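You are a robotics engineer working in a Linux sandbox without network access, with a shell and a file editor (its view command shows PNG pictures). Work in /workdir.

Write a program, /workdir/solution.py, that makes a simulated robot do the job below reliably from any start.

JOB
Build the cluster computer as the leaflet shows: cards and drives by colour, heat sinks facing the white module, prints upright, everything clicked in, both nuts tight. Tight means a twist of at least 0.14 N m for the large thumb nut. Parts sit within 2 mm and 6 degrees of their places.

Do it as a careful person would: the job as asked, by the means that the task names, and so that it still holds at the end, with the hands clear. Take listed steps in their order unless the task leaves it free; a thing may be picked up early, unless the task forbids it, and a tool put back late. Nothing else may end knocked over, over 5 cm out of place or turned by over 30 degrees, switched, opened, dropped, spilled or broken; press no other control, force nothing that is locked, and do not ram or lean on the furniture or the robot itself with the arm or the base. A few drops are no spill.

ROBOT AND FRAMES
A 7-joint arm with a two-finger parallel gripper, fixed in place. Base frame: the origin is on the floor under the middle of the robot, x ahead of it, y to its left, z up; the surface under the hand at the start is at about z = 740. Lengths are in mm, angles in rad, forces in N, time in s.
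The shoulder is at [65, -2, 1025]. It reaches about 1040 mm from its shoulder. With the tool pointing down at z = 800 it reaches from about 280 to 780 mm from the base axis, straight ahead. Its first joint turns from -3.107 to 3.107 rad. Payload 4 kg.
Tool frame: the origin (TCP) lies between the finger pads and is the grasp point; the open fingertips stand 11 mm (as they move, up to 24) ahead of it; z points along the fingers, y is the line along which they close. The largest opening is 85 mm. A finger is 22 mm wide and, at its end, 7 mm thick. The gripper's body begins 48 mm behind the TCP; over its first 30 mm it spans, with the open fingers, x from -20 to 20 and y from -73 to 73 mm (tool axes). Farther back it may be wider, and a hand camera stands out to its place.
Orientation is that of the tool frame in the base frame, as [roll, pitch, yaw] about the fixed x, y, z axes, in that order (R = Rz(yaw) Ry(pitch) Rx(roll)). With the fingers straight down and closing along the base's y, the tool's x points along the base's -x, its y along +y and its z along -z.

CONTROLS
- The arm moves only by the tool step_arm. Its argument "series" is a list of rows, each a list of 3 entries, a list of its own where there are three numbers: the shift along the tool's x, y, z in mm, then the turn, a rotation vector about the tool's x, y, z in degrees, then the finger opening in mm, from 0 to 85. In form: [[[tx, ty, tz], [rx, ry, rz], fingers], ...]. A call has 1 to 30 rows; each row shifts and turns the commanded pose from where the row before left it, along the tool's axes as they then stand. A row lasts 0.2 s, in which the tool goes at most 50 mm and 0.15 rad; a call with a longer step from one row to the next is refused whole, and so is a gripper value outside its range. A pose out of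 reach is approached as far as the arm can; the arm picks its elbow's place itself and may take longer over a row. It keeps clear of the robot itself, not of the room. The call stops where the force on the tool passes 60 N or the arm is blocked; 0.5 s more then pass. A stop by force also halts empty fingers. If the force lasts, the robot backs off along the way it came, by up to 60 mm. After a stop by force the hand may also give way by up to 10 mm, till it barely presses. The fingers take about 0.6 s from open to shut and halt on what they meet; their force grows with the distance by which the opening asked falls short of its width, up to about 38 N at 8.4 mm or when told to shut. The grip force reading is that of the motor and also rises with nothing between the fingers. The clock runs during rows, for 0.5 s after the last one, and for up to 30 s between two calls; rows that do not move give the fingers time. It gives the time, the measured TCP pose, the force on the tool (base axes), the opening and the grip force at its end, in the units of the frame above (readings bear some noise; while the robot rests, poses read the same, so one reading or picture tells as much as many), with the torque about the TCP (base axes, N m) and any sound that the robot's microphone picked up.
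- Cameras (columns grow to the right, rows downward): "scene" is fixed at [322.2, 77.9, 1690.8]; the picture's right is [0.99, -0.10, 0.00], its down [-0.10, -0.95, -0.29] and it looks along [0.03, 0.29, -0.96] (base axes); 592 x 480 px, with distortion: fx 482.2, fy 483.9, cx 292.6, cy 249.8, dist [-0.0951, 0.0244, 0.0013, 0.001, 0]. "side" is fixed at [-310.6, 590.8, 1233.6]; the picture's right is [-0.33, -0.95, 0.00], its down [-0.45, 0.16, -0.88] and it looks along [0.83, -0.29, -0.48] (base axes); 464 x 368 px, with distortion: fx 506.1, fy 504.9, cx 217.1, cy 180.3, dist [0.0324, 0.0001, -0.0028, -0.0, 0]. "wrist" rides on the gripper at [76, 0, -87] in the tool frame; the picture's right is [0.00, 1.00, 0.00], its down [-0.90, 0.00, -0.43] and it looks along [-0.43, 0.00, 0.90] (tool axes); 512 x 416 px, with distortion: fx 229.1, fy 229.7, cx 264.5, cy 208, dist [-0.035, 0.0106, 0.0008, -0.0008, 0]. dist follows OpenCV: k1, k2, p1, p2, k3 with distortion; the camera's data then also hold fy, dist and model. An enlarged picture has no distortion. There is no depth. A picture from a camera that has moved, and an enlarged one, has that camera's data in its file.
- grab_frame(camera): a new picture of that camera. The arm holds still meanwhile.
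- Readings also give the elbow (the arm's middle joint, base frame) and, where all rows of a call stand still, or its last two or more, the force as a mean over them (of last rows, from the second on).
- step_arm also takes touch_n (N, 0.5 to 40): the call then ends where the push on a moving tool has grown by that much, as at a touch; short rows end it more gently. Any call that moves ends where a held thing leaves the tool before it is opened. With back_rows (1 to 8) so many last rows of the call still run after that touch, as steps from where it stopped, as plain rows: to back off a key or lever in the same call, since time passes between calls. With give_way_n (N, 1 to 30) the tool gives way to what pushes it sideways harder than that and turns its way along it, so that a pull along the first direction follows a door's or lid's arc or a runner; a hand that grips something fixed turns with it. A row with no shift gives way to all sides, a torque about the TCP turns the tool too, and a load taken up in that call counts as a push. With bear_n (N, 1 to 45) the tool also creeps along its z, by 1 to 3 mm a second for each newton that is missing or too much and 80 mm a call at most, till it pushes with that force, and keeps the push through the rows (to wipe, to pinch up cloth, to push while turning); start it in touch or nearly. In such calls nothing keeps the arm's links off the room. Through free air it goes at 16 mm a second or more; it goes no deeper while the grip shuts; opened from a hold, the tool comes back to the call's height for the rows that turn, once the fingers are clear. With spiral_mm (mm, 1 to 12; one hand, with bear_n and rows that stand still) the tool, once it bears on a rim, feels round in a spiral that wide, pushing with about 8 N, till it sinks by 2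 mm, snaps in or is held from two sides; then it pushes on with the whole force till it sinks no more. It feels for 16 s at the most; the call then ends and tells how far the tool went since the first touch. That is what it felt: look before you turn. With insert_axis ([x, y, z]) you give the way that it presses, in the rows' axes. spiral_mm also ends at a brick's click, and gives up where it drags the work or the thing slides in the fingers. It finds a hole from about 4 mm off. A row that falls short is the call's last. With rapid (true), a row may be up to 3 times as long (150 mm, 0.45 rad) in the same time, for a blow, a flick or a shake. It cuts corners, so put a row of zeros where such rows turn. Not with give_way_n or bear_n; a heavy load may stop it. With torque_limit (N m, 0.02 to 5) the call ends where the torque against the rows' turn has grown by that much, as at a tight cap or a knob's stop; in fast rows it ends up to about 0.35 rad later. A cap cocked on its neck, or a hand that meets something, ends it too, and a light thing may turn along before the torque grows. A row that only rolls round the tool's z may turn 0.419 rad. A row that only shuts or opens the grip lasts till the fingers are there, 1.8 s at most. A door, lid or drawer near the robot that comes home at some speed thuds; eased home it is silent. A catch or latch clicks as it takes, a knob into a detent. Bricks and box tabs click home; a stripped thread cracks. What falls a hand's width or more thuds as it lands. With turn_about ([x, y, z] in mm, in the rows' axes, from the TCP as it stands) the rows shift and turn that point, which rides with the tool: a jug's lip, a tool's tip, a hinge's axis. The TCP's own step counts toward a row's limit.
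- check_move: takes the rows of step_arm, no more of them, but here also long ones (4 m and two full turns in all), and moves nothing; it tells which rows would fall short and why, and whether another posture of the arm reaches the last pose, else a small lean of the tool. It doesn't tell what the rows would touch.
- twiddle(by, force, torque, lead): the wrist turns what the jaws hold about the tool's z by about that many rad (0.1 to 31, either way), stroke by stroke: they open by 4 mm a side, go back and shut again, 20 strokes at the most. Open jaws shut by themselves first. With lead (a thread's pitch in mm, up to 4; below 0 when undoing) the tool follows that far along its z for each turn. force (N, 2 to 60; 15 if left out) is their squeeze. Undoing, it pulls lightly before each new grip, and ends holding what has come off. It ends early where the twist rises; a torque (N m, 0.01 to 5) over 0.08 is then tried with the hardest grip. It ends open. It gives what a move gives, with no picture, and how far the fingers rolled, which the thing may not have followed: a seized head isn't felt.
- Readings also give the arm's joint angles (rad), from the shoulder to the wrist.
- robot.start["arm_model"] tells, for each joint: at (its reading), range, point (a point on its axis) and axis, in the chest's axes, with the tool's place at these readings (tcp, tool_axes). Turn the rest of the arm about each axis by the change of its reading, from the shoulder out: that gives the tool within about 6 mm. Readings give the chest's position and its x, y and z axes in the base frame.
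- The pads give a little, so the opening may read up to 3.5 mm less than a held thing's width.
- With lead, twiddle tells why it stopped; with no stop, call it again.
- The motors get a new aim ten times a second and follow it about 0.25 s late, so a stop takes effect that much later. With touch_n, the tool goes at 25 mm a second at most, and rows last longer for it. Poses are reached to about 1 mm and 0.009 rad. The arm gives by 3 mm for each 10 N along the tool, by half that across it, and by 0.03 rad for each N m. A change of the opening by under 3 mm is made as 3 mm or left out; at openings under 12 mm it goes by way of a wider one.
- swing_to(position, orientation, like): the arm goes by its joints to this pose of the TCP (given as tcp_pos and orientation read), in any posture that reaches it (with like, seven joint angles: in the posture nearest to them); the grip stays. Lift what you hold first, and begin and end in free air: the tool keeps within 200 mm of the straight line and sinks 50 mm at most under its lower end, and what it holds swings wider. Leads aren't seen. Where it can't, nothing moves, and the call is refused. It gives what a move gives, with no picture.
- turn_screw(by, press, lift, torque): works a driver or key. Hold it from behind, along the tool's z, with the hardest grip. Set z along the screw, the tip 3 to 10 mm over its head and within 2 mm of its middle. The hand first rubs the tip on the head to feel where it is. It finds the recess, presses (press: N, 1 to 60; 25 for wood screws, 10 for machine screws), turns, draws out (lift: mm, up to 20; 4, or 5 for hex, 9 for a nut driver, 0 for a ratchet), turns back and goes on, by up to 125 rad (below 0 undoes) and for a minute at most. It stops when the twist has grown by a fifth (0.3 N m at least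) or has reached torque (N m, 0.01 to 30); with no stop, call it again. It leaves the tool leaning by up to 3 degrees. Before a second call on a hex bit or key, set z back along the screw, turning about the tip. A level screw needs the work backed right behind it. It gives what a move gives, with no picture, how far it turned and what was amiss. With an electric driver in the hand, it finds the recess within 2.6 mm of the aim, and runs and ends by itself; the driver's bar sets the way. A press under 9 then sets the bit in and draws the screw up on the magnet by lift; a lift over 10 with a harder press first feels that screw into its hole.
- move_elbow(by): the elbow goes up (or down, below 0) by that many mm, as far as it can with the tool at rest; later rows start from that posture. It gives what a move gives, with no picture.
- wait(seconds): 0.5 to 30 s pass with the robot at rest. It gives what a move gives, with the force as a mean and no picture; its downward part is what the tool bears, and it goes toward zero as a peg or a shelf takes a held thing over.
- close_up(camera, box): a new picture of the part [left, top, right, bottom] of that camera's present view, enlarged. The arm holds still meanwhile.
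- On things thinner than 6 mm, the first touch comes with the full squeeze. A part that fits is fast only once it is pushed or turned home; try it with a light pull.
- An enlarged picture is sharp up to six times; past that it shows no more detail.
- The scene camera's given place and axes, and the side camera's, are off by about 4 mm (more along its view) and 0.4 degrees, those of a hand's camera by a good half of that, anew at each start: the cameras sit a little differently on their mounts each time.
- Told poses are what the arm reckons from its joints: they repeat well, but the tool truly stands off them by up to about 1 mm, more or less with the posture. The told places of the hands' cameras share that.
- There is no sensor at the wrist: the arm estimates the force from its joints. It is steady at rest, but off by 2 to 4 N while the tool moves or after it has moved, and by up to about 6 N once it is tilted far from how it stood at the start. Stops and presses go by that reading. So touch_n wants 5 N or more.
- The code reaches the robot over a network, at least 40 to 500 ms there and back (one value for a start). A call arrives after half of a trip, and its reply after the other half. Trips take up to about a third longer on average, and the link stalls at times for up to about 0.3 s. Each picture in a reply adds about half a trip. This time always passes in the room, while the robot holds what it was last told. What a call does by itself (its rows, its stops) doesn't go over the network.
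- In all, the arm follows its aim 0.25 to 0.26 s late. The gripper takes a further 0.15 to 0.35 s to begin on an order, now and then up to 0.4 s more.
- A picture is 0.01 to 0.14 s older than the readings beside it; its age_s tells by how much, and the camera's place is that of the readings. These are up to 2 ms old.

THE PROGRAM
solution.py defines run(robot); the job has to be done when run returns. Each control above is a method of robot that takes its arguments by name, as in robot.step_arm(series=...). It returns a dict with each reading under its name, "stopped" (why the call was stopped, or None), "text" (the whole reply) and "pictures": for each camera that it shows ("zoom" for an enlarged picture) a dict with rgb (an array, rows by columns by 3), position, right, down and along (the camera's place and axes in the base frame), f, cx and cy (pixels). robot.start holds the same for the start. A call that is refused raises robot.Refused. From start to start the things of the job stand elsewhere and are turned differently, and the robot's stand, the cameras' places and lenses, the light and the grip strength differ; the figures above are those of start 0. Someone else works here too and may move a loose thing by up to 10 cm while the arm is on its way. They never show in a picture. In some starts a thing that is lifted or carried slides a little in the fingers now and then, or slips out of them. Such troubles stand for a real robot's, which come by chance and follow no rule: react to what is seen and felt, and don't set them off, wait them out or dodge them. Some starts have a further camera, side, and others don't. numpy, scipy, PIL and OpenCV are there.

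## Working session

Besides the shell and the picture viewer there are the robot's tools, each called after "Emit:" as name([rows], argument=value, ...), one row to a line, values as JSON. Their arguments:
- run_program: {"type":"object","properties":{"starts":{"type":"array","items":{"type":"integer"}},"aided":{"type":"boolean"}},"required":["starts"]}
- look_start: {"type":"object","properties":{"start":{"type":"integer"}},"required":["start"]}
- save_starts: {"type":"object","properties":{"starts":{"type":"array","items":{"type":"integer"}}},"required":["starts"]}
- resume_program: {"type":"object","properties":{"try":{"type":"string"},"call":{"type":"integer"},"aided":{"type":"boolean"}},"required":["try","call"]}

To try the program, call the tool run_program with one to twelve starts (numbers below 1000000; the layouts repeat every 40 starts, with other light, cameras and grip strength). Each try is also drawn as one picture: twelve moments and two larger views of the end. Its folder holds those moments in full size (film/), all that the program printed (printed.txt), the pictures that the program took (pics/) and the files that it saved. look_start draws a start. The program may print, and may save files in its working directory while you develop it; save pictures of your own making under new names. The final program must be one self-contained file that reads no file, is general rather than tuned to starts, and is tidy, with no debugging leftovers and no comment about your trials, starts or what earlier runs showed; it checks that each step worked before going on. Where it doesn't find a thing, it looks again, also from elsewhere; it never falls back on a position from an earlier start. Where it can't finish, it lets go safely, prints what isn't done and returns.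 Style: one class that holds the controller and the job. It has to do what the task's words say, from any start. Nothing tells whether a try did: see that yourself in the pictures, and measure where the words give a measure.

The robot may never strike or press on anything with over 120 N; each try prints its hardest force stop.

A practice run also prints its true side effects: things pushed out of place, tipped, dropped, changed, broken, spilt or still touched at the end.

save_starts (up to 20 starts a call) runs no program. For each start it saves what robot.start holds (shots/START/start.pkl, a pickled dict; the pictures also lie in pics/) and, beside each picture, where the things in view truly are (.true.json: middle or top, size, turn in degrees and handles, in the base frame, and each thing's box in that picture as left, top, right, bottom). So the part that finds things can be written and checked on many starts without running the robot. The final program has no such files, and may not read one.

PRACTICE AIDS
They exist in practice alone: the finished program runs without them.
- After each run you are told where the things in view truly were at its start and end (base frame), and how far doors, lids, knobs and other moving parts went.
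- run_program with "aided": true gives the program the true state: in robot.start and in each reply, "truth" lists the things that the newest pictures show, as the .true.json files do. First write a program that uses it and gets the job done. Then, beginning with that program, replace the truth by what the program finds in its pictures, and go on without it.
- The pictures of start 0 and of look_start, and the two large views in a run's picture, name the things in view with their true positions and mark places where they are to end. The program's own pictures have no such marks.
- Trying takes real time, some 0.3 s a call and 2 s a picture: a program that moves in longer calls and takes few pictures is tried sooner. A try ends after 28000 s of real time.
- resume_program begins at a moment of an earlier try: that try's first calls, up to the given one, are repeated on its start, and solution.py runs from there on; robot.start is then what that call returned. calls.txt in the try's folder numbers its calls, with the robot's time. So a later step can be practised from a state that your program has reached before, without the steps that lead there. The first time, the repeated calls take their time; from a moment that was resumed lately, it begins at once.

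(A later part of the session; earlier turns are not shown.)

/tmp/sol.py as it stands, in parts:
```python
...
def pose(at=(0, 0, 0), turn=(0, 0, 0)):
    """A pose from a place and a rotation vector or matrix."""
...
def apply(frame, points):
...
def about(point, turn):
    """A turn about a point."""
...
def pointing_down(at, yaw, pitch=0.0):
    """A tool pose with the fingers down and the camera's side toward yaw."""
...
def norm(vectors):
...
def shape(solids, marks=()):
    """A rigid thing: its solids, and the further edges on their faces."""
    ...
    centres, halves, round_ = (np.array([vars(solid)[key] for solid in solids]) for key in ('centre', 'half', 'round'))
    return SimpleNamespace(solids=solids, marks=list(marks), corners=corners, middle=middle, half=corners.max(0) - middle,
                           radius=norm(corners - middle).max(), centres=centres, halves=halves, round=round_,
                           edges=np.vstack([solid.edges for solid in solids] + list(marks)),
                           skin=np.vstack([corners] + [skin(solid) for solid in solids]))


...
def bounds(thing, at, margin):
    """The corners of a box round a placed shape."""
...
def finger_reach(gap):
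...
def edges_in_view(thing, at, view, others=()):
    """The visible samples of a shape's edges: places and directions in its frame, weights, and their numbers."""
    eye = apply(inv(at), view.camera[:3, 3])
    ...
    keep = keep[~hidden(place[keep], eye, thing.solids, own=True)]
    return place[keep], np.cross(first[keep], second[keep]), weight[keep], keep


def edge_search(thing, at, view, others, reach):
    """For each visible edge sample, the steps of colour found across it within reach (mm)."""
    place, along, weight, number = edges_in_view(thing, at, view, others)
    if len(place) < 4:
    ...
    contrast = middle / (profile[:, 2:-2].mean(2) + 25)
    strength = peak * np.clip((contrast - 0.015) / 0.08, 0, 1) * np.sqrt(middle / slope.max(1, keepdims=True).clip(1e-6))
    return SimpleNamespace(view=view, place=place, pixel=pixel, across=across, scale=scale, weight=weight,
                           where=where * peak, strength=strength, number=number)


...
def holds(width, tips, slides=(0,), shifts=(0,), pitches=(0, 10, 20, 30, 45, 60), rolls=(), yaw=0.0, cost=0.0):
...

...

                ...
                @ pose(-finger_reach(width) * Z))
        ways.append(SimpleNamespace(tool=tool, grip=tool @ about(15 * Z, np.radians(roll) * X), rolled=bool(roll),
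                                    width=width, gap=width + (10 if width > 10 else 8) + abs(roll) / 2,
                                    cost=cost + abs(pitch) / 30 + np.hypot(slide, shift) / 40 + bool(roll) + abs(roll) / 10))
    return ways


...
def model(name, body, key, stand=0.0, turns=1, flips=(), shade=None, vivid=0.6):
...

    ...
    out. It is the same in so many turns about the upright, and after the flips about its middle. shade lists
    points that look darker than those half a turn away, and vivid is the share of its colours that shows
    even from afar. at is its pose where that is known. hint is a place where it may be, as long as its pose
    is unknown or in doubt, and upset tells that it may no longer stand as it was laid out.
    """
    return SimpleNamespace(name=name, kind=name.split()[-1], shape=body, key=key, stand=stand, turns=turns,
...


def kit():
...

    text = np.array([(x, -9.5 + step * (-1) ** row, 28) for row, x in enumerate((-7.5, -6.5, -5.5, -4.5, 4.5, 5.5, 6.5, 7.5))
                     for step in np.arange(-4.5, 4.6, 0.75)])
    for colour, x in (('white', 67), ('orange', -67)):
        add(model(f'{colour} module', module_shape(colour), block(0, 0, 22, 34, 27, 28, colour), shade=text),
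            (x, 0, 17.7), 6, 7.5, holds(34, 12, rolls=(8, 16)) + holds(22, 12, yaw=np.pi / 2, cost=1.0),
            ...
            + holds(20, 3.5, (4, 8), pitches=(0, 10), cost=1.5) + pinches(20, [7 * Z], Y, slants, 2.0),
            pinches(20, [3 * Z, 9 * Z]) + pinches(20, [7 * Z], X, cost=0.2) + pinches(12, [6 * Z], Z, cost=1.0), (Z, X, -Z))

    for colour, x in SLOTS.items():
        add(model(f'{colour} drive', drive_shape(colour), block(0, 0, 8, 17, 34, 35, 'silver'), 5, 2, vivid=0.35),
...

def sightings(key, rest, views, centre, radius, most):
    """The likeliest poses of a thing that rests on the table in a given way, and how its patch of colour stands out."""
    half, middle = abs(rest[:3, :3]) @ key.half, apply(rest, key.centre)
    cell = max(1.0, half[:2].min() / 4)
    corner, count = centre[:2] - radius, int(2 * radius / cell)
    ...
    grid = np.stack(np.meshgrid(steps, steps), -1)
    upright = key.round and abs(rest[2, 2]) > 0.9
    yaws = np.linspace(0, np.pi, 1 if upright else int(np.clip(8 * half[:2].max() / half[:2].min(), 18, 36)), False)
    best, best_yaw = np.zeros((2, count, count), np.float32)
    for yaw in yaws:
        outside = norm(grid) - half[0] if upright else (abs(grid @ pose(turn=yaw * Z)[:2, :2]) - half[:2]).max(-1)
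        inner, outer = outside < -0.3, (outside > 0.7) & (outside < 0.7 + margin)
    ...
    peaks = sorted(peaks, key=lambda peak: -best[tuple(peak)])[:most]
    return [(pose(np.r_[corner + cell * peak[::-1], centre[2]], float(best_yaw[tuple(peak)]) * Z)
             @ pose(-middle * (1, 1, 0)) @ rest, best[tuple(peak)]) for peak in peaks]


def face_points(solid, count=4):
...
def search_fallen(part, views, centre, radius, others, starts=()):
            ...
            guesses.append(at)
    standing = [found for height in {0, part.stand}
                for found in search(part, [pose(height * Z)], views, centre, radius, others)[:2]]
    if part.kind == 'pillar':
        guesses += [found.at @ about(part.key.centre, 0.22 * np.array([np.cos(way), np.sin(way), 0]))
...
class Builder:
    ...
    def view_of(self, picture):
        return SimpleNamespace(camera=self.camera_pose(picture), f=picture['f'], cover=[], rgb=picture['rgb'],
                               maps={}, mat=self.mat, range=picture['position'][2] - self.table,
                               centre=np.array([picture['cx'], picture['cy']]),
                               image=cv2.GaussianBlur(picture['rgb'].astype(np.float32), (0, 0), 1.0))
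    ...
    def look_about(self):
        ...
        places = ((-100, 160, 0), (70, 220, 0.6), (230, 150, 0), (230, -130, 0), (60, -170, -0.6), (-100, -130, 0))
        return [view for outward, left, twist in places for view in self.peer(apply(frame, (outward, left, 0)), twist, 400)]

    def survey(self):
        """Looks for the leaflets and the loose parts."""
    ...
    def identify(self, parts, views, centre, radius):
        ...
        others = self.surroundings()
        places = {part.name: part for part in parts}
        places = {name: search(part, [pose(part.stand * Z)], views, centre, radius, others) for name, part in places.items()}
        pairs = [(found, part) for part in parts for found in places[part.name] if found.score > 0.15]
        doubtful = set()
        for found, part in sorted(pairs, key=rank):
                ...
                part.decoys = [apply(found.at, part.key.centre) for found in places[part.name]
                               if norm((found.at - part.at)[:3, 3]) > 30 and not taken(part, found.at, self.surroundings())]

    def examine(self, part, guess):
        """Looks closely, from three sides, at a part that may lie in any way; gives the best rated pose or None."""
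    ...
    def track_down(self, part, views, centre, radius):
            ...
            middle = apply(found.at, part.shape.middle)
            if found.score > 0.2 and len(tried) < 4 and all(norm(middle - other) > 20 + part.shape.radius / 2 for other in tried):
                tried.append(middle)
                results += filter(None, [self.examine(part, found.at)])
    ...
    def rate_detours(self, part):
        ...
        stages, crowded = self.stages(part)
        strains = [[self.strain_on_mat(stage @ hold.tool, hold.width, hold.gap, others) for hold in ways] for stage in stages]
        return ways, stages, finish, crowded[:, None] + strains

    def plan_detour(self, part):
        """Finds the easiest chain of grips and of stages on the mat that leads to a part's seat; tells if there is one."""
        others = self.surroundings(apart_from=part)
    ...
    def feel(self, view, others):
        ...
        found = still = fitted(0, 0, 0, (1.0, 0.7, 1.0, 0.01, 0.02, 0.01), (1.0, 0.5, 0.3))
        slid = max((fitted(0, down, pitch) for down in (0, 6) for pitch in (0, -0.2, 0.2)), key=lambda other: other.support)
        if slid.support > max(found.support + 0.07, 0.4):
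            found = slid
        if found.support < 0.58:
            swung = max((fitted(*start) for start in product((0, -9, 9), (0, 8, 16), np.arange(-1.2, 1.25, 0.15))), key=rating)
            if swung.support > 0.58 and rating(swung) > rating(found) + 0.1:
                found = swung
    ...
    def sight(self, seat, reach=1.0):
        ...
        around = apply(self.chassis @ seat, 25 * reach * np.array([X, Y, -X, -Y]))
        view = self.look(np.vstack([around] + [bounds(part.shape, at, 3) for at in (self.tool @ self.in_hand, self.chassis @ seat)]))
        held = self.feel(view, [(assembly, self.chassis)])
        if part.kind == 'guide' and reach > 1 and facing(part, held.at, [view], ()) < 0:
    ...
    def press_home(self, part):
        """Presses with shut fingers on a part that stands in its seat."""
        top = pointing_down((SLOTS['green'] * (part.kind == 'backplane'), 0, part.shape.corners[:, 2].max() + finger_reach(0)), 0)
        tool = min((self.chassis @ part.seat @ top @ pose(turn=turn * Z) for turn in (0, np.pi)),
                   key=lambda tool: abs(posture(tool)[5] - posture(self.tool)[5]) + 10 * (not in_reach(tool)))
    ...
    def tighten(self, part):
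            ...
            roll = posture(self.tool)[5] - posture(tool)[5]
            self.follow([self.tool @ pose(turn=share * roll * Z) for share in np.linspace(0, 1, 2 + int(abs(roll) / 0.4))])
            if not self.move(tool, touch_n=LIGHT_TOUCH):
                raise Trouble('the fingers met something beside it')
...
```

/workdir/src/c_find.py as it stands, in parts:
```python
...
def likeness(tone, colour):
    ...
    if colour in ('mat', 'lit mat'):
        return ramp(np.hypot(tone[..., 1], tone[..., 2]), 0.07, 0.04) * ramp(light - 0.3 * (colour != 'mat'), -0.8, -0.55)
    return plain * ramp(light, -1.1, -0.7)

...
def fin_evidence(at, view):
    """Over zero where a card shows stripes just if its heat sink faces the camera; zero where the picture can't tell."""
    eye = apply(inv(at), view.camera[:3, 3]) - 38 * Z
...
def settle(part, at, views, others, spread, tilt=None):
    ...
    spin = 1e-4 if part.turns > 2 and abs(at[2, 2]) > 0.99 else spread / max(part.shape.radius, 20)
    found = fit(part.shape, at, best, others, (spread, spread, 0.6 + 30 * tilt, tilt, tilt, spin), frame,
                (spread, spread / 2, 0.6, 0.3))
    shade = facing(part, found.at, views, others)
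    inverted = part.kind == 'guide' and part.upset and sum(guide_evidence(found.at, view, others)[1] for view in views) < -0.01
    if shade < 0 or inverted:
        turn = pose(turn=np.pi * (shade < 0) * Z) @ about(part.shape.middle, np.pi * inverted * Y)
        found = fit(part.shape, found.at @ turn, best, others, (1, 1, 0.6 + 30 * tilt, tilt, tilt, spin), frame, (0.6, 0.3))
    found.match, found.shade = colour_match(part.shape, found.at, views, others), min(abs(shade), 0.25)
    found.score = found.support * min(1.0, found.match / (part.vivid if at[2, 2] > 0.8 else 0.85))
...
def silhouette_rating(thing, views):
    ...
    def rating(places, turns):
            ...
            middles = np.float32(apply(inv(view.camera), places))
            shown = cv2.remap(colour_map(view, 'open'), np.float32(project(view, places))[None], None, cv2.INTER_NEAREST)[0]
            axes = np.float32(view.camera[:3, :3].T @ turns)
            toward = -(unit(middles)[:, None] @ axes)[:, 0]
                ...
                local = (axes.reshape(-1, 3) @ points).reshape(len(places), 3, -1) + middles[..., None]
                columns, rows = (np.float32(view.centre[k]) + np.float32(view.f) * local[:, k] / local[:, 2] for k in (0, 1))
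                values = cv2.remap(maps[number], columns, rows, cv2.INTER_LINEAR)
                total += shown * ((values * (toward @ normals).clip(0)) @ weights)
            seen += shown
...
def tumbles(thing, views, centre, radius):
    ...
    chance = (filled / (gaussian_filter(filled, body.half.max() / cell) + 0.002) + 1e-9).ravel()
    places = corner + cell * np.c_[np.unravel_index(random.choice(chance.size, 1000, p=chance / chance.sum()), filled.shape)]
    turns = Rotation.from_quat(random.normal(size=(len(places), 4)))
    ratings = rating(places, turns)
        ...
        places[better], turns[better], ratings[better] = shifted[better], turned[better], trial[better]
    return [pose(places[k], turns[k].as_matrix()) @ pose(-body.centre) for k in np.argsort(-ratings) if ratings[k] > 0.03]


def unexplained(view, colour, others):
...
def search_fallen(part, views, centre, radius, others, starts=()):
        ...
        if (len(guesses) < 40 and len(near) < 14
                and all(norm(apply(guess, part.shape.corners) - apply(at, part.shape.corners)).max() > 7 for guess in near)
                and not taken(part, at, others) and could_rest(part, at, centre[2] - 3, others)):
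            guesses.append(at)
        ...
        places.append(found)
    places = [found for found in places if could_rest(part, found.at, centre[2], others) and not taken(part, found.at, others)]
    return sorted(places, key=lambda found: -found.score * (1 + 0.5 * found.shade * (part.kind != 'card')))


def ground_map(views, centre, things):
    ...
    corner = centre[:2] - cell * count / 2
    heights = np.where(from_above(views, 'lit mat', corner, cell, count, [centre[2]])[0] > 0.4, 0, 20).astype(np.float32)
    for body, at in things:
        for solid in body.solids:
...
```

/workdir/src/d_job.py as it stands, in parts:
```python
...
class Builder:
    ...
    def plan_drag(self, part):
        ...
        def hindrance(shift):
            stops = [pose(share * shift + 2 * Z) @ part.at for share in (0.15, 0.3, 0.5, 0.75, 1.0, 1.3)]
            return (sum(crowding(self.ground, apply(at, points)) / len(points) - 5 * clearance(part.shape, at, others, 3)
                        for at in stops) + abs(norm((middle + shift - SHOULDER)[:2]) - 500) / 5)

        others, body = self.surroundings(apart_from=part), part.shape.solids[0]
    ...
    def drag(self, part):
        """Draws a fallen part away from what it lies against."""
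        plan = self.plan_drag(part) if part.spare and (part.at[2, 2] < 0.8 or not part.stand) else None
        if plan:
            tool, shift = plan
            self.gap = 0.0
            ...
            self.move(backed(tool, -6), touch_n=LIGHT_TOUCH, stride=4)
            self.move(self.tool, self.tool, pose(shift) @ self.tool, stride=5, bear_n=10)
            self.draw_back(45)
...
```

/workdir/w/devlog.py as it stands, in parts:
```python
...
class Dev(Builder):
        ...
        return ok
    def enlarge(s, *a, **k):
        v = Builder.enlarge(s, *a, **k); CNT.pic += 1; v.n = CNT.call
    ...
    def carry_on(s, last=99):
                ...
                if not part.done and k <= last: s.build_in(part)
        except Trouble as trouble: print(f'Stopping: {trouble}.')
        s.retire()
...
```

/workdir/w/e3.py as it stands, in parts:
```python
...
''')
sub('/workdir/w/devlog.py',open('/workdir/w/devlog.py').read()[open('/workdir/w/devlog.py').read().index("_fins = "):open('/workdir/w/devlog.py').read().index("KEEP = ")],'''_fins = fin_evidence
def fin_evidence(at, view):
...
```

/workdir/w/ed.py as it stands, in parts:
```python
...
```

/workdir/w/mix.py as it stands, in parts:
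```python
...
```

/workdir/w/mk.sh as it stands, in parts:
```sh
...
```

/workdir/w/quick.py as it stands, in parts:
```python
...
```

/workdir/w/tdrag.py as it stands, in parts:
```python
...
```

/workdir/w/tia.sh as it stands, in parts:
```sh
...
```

```bash
cd /workdir; grep -n "\.number\|\.rgb\|number=" src/*.py w/devlog.py | cut -c1-140; cat > w/e33.py <<'EOF'
from ed import *
sub(A, '''    return SimpleNamespace(solids=solids, marks=list(marks), corners=corners, middle=middle, half=corners.max(0) - middle,
                           radius=norm(corners - middle).max(), centres=centres, halves=halves, round=round_,
''', '''    return SimpleNamespace(solids=solids, marks=list(marks), corners=corners, middle=middle,
                           half=corners.max(0) - middle, radius=norm(corners - middle).max(),
                           centres=centres, halves=halves, round=round_,
''')
sub(A, '''    strength = peak * np.clip((contrast - 0.015) / 0.08, 0, 1) * np.sqrt(middle / slope.max(1, keepdims=True).clip(1e-6))
    return SimpleNamespace(view=view, place=place, pixel=pixel, across=across, scale=scale, weight=weight,
                           where=where * peak, strength=strength, number=number)
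''', '''    strength = np.clip((contrast - 0.015) / 0.08, 0, 1) * np.sqrt(middle / slope.max(1, keepdims=True).clip(1e-6))
    return SimpleNamespace(view=view, place=place, pixel=pixel, across=across, scale=scale, weight=weight,
                           where=where * peak, strength=strength * peak)
''')
sub(A, "place, along, weight, number = edges_in_view", "place, along, weight = edges_in_view")
sub(A, "weight[keep], keep\n", "weight[keep]\n")
sub(A, "places and directions in its frame, weights, and their numbers.", "their places and directions in its frame, and their weights.")
sub(B, '''        ways.append(SimpleNamespace(tool=tool, grip=tool @ about(15 * Z, np.radians(roll) * X), rolled=bool(roll),
                                    width=width, gap=width + (10 if width > 10 else 8) + abs(roll) / 2,
                                    cost=cost + abs(pitch) / 30 + np.hypot(slide, shift) / 40 + bool(roll) + abs(roll) / 10))
''', '''        risk = abs(pitch) / 30 + np.hypot(slide, shift) / 40 + bool(roll) + abs(roll) / 10
        ways.append(SimpleNamespace(tool=tool, grip=tool @ about(15 * Z, np.radians(roll) * X), rolled=bool(roll),
                                    width=width, gap=width + (10 if width > 10 else 8) + abs(roll) / 2,
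                                    cost=cost + risk))
''')
sub(B, '''    text = np.array([(x, -9.5 + step * (-1) ** row, 28) for row, x in enumerate((-7.5, -6.5, -5.5, -4.5, 4.5, 5.5, 6.5, 7.5))
                     for step in np.arange(-4.5, 4.6, 0.75)])
''', '''    lettering = np.array([(x, -9.5 + step * (-1) ** row, 28)
                          for row, x in enumerate((-7.5, -6.5, -5.5, -4.5, 4.5, 5.5, 6.5, 7.5))
                          for step in np.arange(-4.5, 4.6, 0.75)])
''')
sub(B, "shade=text)", "shade=lettering)")
sub(B, '''pinches(20, [7 * Z], X, cost=0.2) + pinches(12, [6 * Z], Z, cost=1.0), (Z, X, -Z))
''', '''pinches(20, [7 * Z], X, cost=0.2) + pinches(12, [6 * Z], Z, cost=1.0),
            (Z, X, -Z))
''')
sub(B, '''    points that look darker than those half a turn away, and vivid is the share of its colours that shows
    even from afar. at is its pose where that is known. hint is a place where it may be, as long as its pose
    is unknown or in doubt, and upset tells that it may no longer stand as it was laid out.
''', '''    points that look darker, or show lettering, unlike those half a turn away, and vivid is the share of its
    colours that shows even from afar. at is its pose where that is known. hint is a place where it may be, as
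    long as its pose is unknown or in doubt, upset tells that it may no longer stand as it was laid out, and
    decoys are places where something else was taken for it.
''')
sub(C, '''        return ramp(np.hypot(tone[..., 1], tone[..., 2]), 0.07, 0.04) * ramp(light - 0.3 * (colour != 'mat'), -0.8, -0.55)
''', '''        untinted = ramp(np.hypot(tone[..., 1], tone[..., 2]), 0.07, 0.04)
        return untinted * ramp(light - 0.3 * (colour != 'mat'), -0.8, -0.55)
''')
sub(C, "Over zero where a card shows stripes just if its heat sink faces the camera; zero where the picture can't tell.",
       "Over zero where a card shows stripes just if its heat sink faces the camera; zero if the view can't tell.")
sub(C, '''    inverted = part.kind == 'guide' and part.upset and sum(guide_evidence(found.at, view, others)[1] for view in views) < -0.01
''', '''    inverted = (part.kind == 'guide' and part.upset
                and sum(guide_evidence(found.at, view, others)[1] for view in views) < -0.01)
''')
sub(C, '''        found = fit(part.shape, found.at @ turn, best, others, (1, 1, 0.6 + 30 * tilt, tilt, tilt, spin), frame, (0.6, 0.3))
''', '''        found = fit(part.shape, found.at @ turn, best, others, (1, 1, *freedom), frame, (0.6, 0.3))
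''')
sub(C, '''    found = fit(part.shape, at, best, others, (spread, spread, 0.6 + 30 * tilt, tilt, tilt, spin), frame,
                (spread, spread / 2, 0.6, 0.3))
''', '''    freedom = 0.6 + 30 * tilt, tilt, tilt, spin
    found = fit(part.shape, at, best, others, (spread, spread, *freedom), frame, (spread, spread / 2, 0.6, 0.3))
''')
sub(C, '''            shown = cv2.remap(colour_map(view, 'open'), np.float32(project(view, places))[None], None, cv2.INTER_NEAREST)[0]
''', '''            pixels = np.float32(project(view, places))
            shown = cv2.remap(colour_map(view, 'open'), pixels[None], None, cv2.INTER_NEAREST)[0]
''')
sub(C, '''                columns, rows = (np.float32(view.centre[k]) + np.float32(view.f) * local[:, k] / local[:, 2] for k in (0, 1))
''', '''                columns, rows = (np.float32(view.centre[k]) + np.float32(view.f) * local[:, k] / local[:, 2]
                                 for k in (0, 1))
''')
sub(C, '''    places = corner + cell * np.c_[np.unravel_index(random.choice(chance.size, 1000, p=chance / chance.sum()), filled.shape)]
''', '''    cells = random.choice(chance.size, 1000, p=chance / chance.sum())
    places = corner + cell * np.c_[np.unravel_index(cells, filled.shape)]
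''')
sub(C, '''    return [pose(places[k], turns[k].as_matrix()) @ pose(-body.centre) for k in np.argsort(-ratings) if ratings[k] > 0.03]
''', '''    return [pose(places[k], turns[k].as_matrix()) @ pose(-body.centre)
            for k in np.argsort(-ratings) if ratings[k] > 0.03]
''')
sub(C, '''                and all(norm(apply(guess, part.shape.corners) - apply(at, part.shape.corners)).max() > 7 for guess in near)
''', '''                and all(norm(apply(guess - at, part.shape.corners)).max() > 7 for guess in near)
''')
sub(C, '''    places = [found for found in places if could_rest(part, found.at, centre[2], others) and not taken(part, found.at, others)]
''', '''    places = [found for found in places
              if could_rest(part, found.at, centre[2], others) and not taken(part, found.at, others)]
''')
sub(C, '''    heights = np.where(from_above(views, 'lit mat', corner, cell, count, [centre[2]])[0] > 0.4, 0, 20).astype(np.float32)
''', '''    bare = from_above(views, 'lit mat', corner, cell, count, [centre[2]])[0] > 0.4
    heights = np.where(bare, 0, 20).astype(np.float32)
''')
sub(D, '''        return [view for outward, left, twist in places for view in self.peer(apply(frame, (outward, left, 0)), twist, 400)]
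''', '''        return [view for outward, left, twist in places
                for view in self.peer(apply(frame, (outward, left, 0)), twist, 400)]
''')
sub(D, '''        places = {part.name: part for part in parts}
        places = {name: search(part, [pose(part.stand * Z)], views, centre, radius, others) for name, part in places.items()}
''', '''        places = {name: search(part, [pose(part.stand * Z)], views, centre, radius, others)
                  for name, part in {part.name: part for part in parts}.items()}
''')
sub(D, '''                               if norm((found.at - part.at)[:3, 3]) > 30 and not taken(part, found.at, self.surroundings())]
''', '''                               if norm((found.at - part.at)[:3, 3]) > 30
                               and not taken(part, found.at, self.surroundings())]
''')
sub(D, '''            if found.score > 0.2 and len(tried) < 4 and all(norm(middle - other) > 20 + part.shape.radius / 2 for other in tried):
''', '''            new = all(norm(middle - other) > 20 + part.shape.radius / 2 for other in tried)
            if new and found.score > 0.2 and len(tried) < 4:
''')
sub(D, '''        strains = [[self.strain_on_mat(stage @ hold.tool, hold.width, hold.gap, others) for hold in ways] for stage in stages]
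''', '''        strains = [[self.strain_on_mat(stage @ hold.tool, hold.width, hold.gap, others) for hold in ways]
                   for stage in stages]
''')
sub(D, "Finds the easiest chain of grips and of stages on the mat that leads to a part's seat; tells if there is one.",
       "Finds the easiest chain of grips and stages on the mat that leads to a part's seat; tells if there is one.")
sub(D, '''            return (sum(crowding(self.ground, apply(at, points)) / len(points) - 5 * clearance(part.shape, at, others, 3)
                        for at in stops) + abs(norm((middle + shift - SHOULDER)[:2]) - 500) / 5)
''', '''            crowded = sum(crowding(self.ground, apply(at, points)) for at in stops) / len(points)
            room = sum(clearance(part.shape, at, others, 3) for at in stops)
            return crowded - 5 * room + abs(norm((middle + shift - SHOULDER)[:2]) - 500) / 5
''')
sub(D, '''        slid = max((fitted(0, down, pitch) for down in (0, 6) for pitch in (0, -0.2, 0.2)), key=lambda other: other.support)
''', '''        slid = max((fitted(0, *start) for start in product((0, 6), (0, -0.2, 0.2))), key=lambda other: other.support)
''')
sub(D, '''            swung = max((fitted(*start) for start in product((0, -9, 9), (0, 8, 16), np.arange(-1.2, 1.25, 0.15))), key=rating)
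''', '''            starts = product((0, -9, 9), (0, 8, 16), np.arange(-1.2, 1.25, 0.15))
            swung = max((fitted(*start) for start in starts), key=rating)
''')
sub(D, '''        view = self.look(np.vstack([around] + [bounds(part.shape, at, 3) for at in (self.tool @ self.in_hand, self.chassis @ seat)]))
''', '''        view = self.look(np.vstack([around, bounds(part.shape, self.tool @ self.in_hand, 3),
                                    bounds(part.shape, self.chassis @ seat, 3)]))
''')
sub(D, '''        top = pointing_down((SLOTS['green'] * (part.kind == 'backplane'), 0, part.shape.corners[:, 2].max() + finger_reach(0)), 0)
''', '''        aside = SLOTS['green'] if part.kind == 'backplane' else 0
        top = pointing_down((aside, 0, part.shape.corners[:, 2].max() + finger_reach(0)), 0)
''')
sub(D, '''            self.follow([self.tool @ pose(turn=share * roll * Z) for share in np.linspace(0, 1, 2 + int(abs(roll) / 0.4))])
''', '''            self.follow([self.tool @ pose(turn=angle * Z) for angle in np.linspace(0, roll, 2 + int(abs(roll) / 0.4))])
''')
sub(D, '''f=picture['f'], cover=[], rgb=picture['rgb'],
                               maps={}, mat=self.mat, range=picture['position'][2] - self.table,
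''', '''f=picture['f'], cover=[], maps={}, mat=self.mat,
                               range=picture['position'][2] - self.table,
''')
sub(D, '''        plan = self.plan_drag(part) if part.spare and (part.at[2, 2] < 0.8 or not part.stand) else None
        if plan:
''', '''        on_its_stand = part.stand and part.at[2, 2] > 0.8 and part.at[2, 3] > self.table + part.stand - 2.5
        if not on_its_stand and (plan := self.plan_drag(part)):
''')
sub(D, "self.move(self.tool, self.tool, pose(shift) @ self.tool, stride=5, bear_n=10)", "self.move(pause=1, bear_n=10)\n            self.move(pose(shift) @ self.tool, stride=5, bear_n=10)")
s=open(D).read()
s=s.replace("except Trouble as trouble:", "except (Trouble, self.robot.Refused) as trouble:")
open(D,'w').write(s)
EOF
cd w; python e33.py; python - <<'EOF'
s=open('/workdir/w/devlog.py').read()
s=s.replace("    def enlarge(s, *a, **k):","    def view_of(s, picture):\n        v = Builder.view_of(s, picture); v.rgb = picture['rgb']; return v\n    def enlarge(s, *a, **k):")
open('/workdir/w/devlog.py','w').write(s)
EOF
cd ..; cat src/[a-d]_*.py > /tmp/sol.py; python w/lint.py /tmp/sol.py; awk 'length>120' /tmp/sol.py; grep -n "def search(" -A16 src/c_find.py | head -20; grep -n "search(" src/*.py | cut -c1-150
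```

```text
src/a_geom.py:388:                           where=where * peak, strength=strength, number=number)
w/devlog.py:30:    im = np.clip(v.rgb * 1.25, 0, 255).astype(np.uint8)
w/devlog.py:38:    if base is not None: im = np.where((im != np.clip(v.rgb * 1.25, 0, 255).astype(np.uint8)).any(2)[..., None], im, base)
w/devlog.py:96:        pickle.dump(dict(n=v.n, camera=v.camera, told=v.told, f=v.f, centre=v.centre, rgb=v.rgb, tool=v.tool, gap=s.state['fi
undefined set()
unused ['__init__']
no method set()
266:def search(part, rests, views, centre, radius, others):
267-    """The places of a thing round a point on the table that are worth a thought, the best rated first."""
268-    guesses = []
269-    for rest in rests:
270-        for at, contrast in sightings(part.key, rest, views, centre, radius, 40):
271-            if not taken(part, at, others):
272-                spot = apply(at, part.key.centre)
273-                shown = [view for view in views if len(in_sight(part.shape.corners, at, view, ()))]
274-                for turn in (0, np.pi) if part.kind in ('chassis', 'backplane', 'card') else (0,):
275-                    guess = about(spot, turn * Z) @ at
276-                    guesses.append((contrast * colour_match(part.shape, guess, shown), guess, shown))
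277-    places = [settle(part, guess @ pose(turn=slope * Y), shown, others, max(3.0, part.shape.radius / 25))
278-              for promise, guess, shown in sorted(guesses, key=lambda entry: -entry[0])[:10] if promise > 0.04
279-              for slope in ((0, -0.15, 0.15, -0.3, 0.3) if part.kind == 'backplane' else (0,))]
280-    return sorted(places, key=lambda found: -found.score)
281-
282-
src/a_geom.py:368:def edge_search(thing, at, view, others, reach):
src/a_geom.py:418:        searches = [edge_search(thing, at, view, others, 3 * width) for view in views]
src/c_find.py:266:def search(part, rests, views, centre, radius, others):
src/c_find.py:378:                for found in search(part, [pose(height * Z)], views, centre, radius, others)[:2]]
src/d_job.py:215:        places = search(model('chassis', self.assembly(), self.chassis_shape.solids[0]), [np.eye(4)], views, centre,
src/d_job.py:249:            searches = [edge_search(self.chassis_shape, self.chassis, view, (), 3 * width) for view in views]
src/d_job.py:304:        places = {name: search(part, [pose(part.stand * Z)], views, centre, radius, others)
```

```bash
cd /workdir/w; python - <<'EOF'
from ed import *
sub(D, "self.move(pause=1, bear_n=10)\n            self.move(pose(shift) @ self.tool, stride=5, bear_n=10)", "self.follow([self.tool] * 2 + path(self.tool, pose(shift) @ self.tool, 5), bear_n=10)")
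between(C, "def search(part, rests", "    places = [settle(", '''def search(part, height, views, centre, radius, others):
    """The places round a point where a thing may stand so high over the table, the best rated first."""
    guesses = []
    for at, contrast in sightings(part.key, height, views, centre, radius):
        if not taken(part, at, others):
            spot = apply(at, part.key.centre)
            shown = [view for view in views if len(in_sight(part.shape.corners, at, view, ()))]
            for turn in (0, np.pi) if part.kind in ('chassis', 'backplane', 'card') else (0,):
                guess = about(spot, turn * Z) @ at
                guesses.append((contrast * colour_match(part.shape, guess, shown), guess, shown))
''')
sub(C, '''def sightings(key, rest, views, centre, radius, most):
    """The likeliest poses of a thing that rests on the table in a given way, and how its patch of colour stands out."""
    half, middle = abs(rest[:3, :3]) @ key.half, apply(rest, key.centre)
''', '''def sightings(key, height, views, centre, radius):
    """The likeliest poses of a thing that stands so high over the table, and how its patch of colour stands out."""
    half, middle = key.half, key.centre + height * Z
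''')
sub(C, '''    upright = key.round and abs(rest[2, 2]) > 0.9
    yaws = np.linspace(0, np.pi, 1 if upright else''', '''    yaws = np.linspace(0, np.pi, 1 if key.round else''')
sub(C, "norm(grid) - half[0] if upright else", "norm(grid) - half[0] if key.round else")
sub(C, '''[:most]
    return [(pose(np.r_[corner + cell * peak[::-1], centre[2]], float(best_yaw[tuple(peak)]) * Z)
             @ pose(-middle * (1, 1, 0)) @ rest, best[tuple(peak)]) for peak in peaks]
''', '''[:40]
    return [(pose(np.r_[corner + cell * peak[::-1], centre[2] + height], float(best_yaw[tuple(peak)]) * Z)
             @ pose(-middle * (1, 1, 0)), best[tuple(peak)]) for peak in peaks]
''')
sub(C, '''    standing = [found for height in {0, part.stand}
                for found in search(part, [pose(height * Z)], views, centre, radius, others)[:2]]
''', '''    standing = [found for height in {0, part.stand}
                for found in search(part, height, views, centre, radius, others)[:2]]
''')
sub(D, '''        places = search(model('chassis', self.assembly(), self.chassis_shape.solids[0]), [np.eye(4)], views, centre,
                        radius, ())
''', '''        places = search(model('chassis', self.assembly(), self.chassis_shape.solids[0]), 0, views, centre, radius, ())
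''')
sub(D, "search(part, [pose(part.stand * Z)], views", "search(part, part.stand, views")
EOF
cd ..; cat src/[a-d]_*.py > /tmp/sol.py; python w/lint.py /tmp/sol.py; awk 'length>120' /tmp/sol.py; time w/tia.sh 030_start422 031_start2004; cd w; OMP_NUM_THREADS=1 python tdrag.py 032_start3005:13:215 032_start3019:4:91
```

```text
undefined set()
unused ['__init__']
no method set()
030_start422 2 FAN 0.72 next 0.45 33s
031_start2004 2 FAN 0.75 next 0.44 | blue drive: NONE hint -2 0.50/0.36 | green drive: 0.58/0.45 e3.0 -177° BAD 33s
032_start3005:13:215 [-45.  57.  10.] [-0. -0.  1.] (array([  1.  , 543.99, 785.84,  -0.  ,   0.  ,  -0.39]), array([18., 52.,  0.]), array([51., 21.,  0.])) 1s
032_start3019:4:91 [-202.   69.    6.] [-0. -1.  0.] (array([  1.33, 640.51, 775.92,  -0.  ,   0.  ,  -0.79]), array([-51.,  20.,   0.]), array([-21.,  51.,   0.])) 0s
real	0m51.366s
user	1m32.539s
sys	0m2.167s
```

```bash
cd /workdir; rm -rf w/src_v11; cp -r src w/src_v11; (cat w/quick.py w/drop2.py w/mix.py; echo 'PLAN = {3009: ([0, 3], [3]), 3019: ([0, 4], [4]), 3021: ([0, 3], [3]), 3024: ([0, 4], [4]), 3014: ([0, 10, 11, 12, 13], [13])}') | w/mk.sh; python -c "import ast;ast.parse(open('solution.py').read())"
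```

```text
(no output)
```

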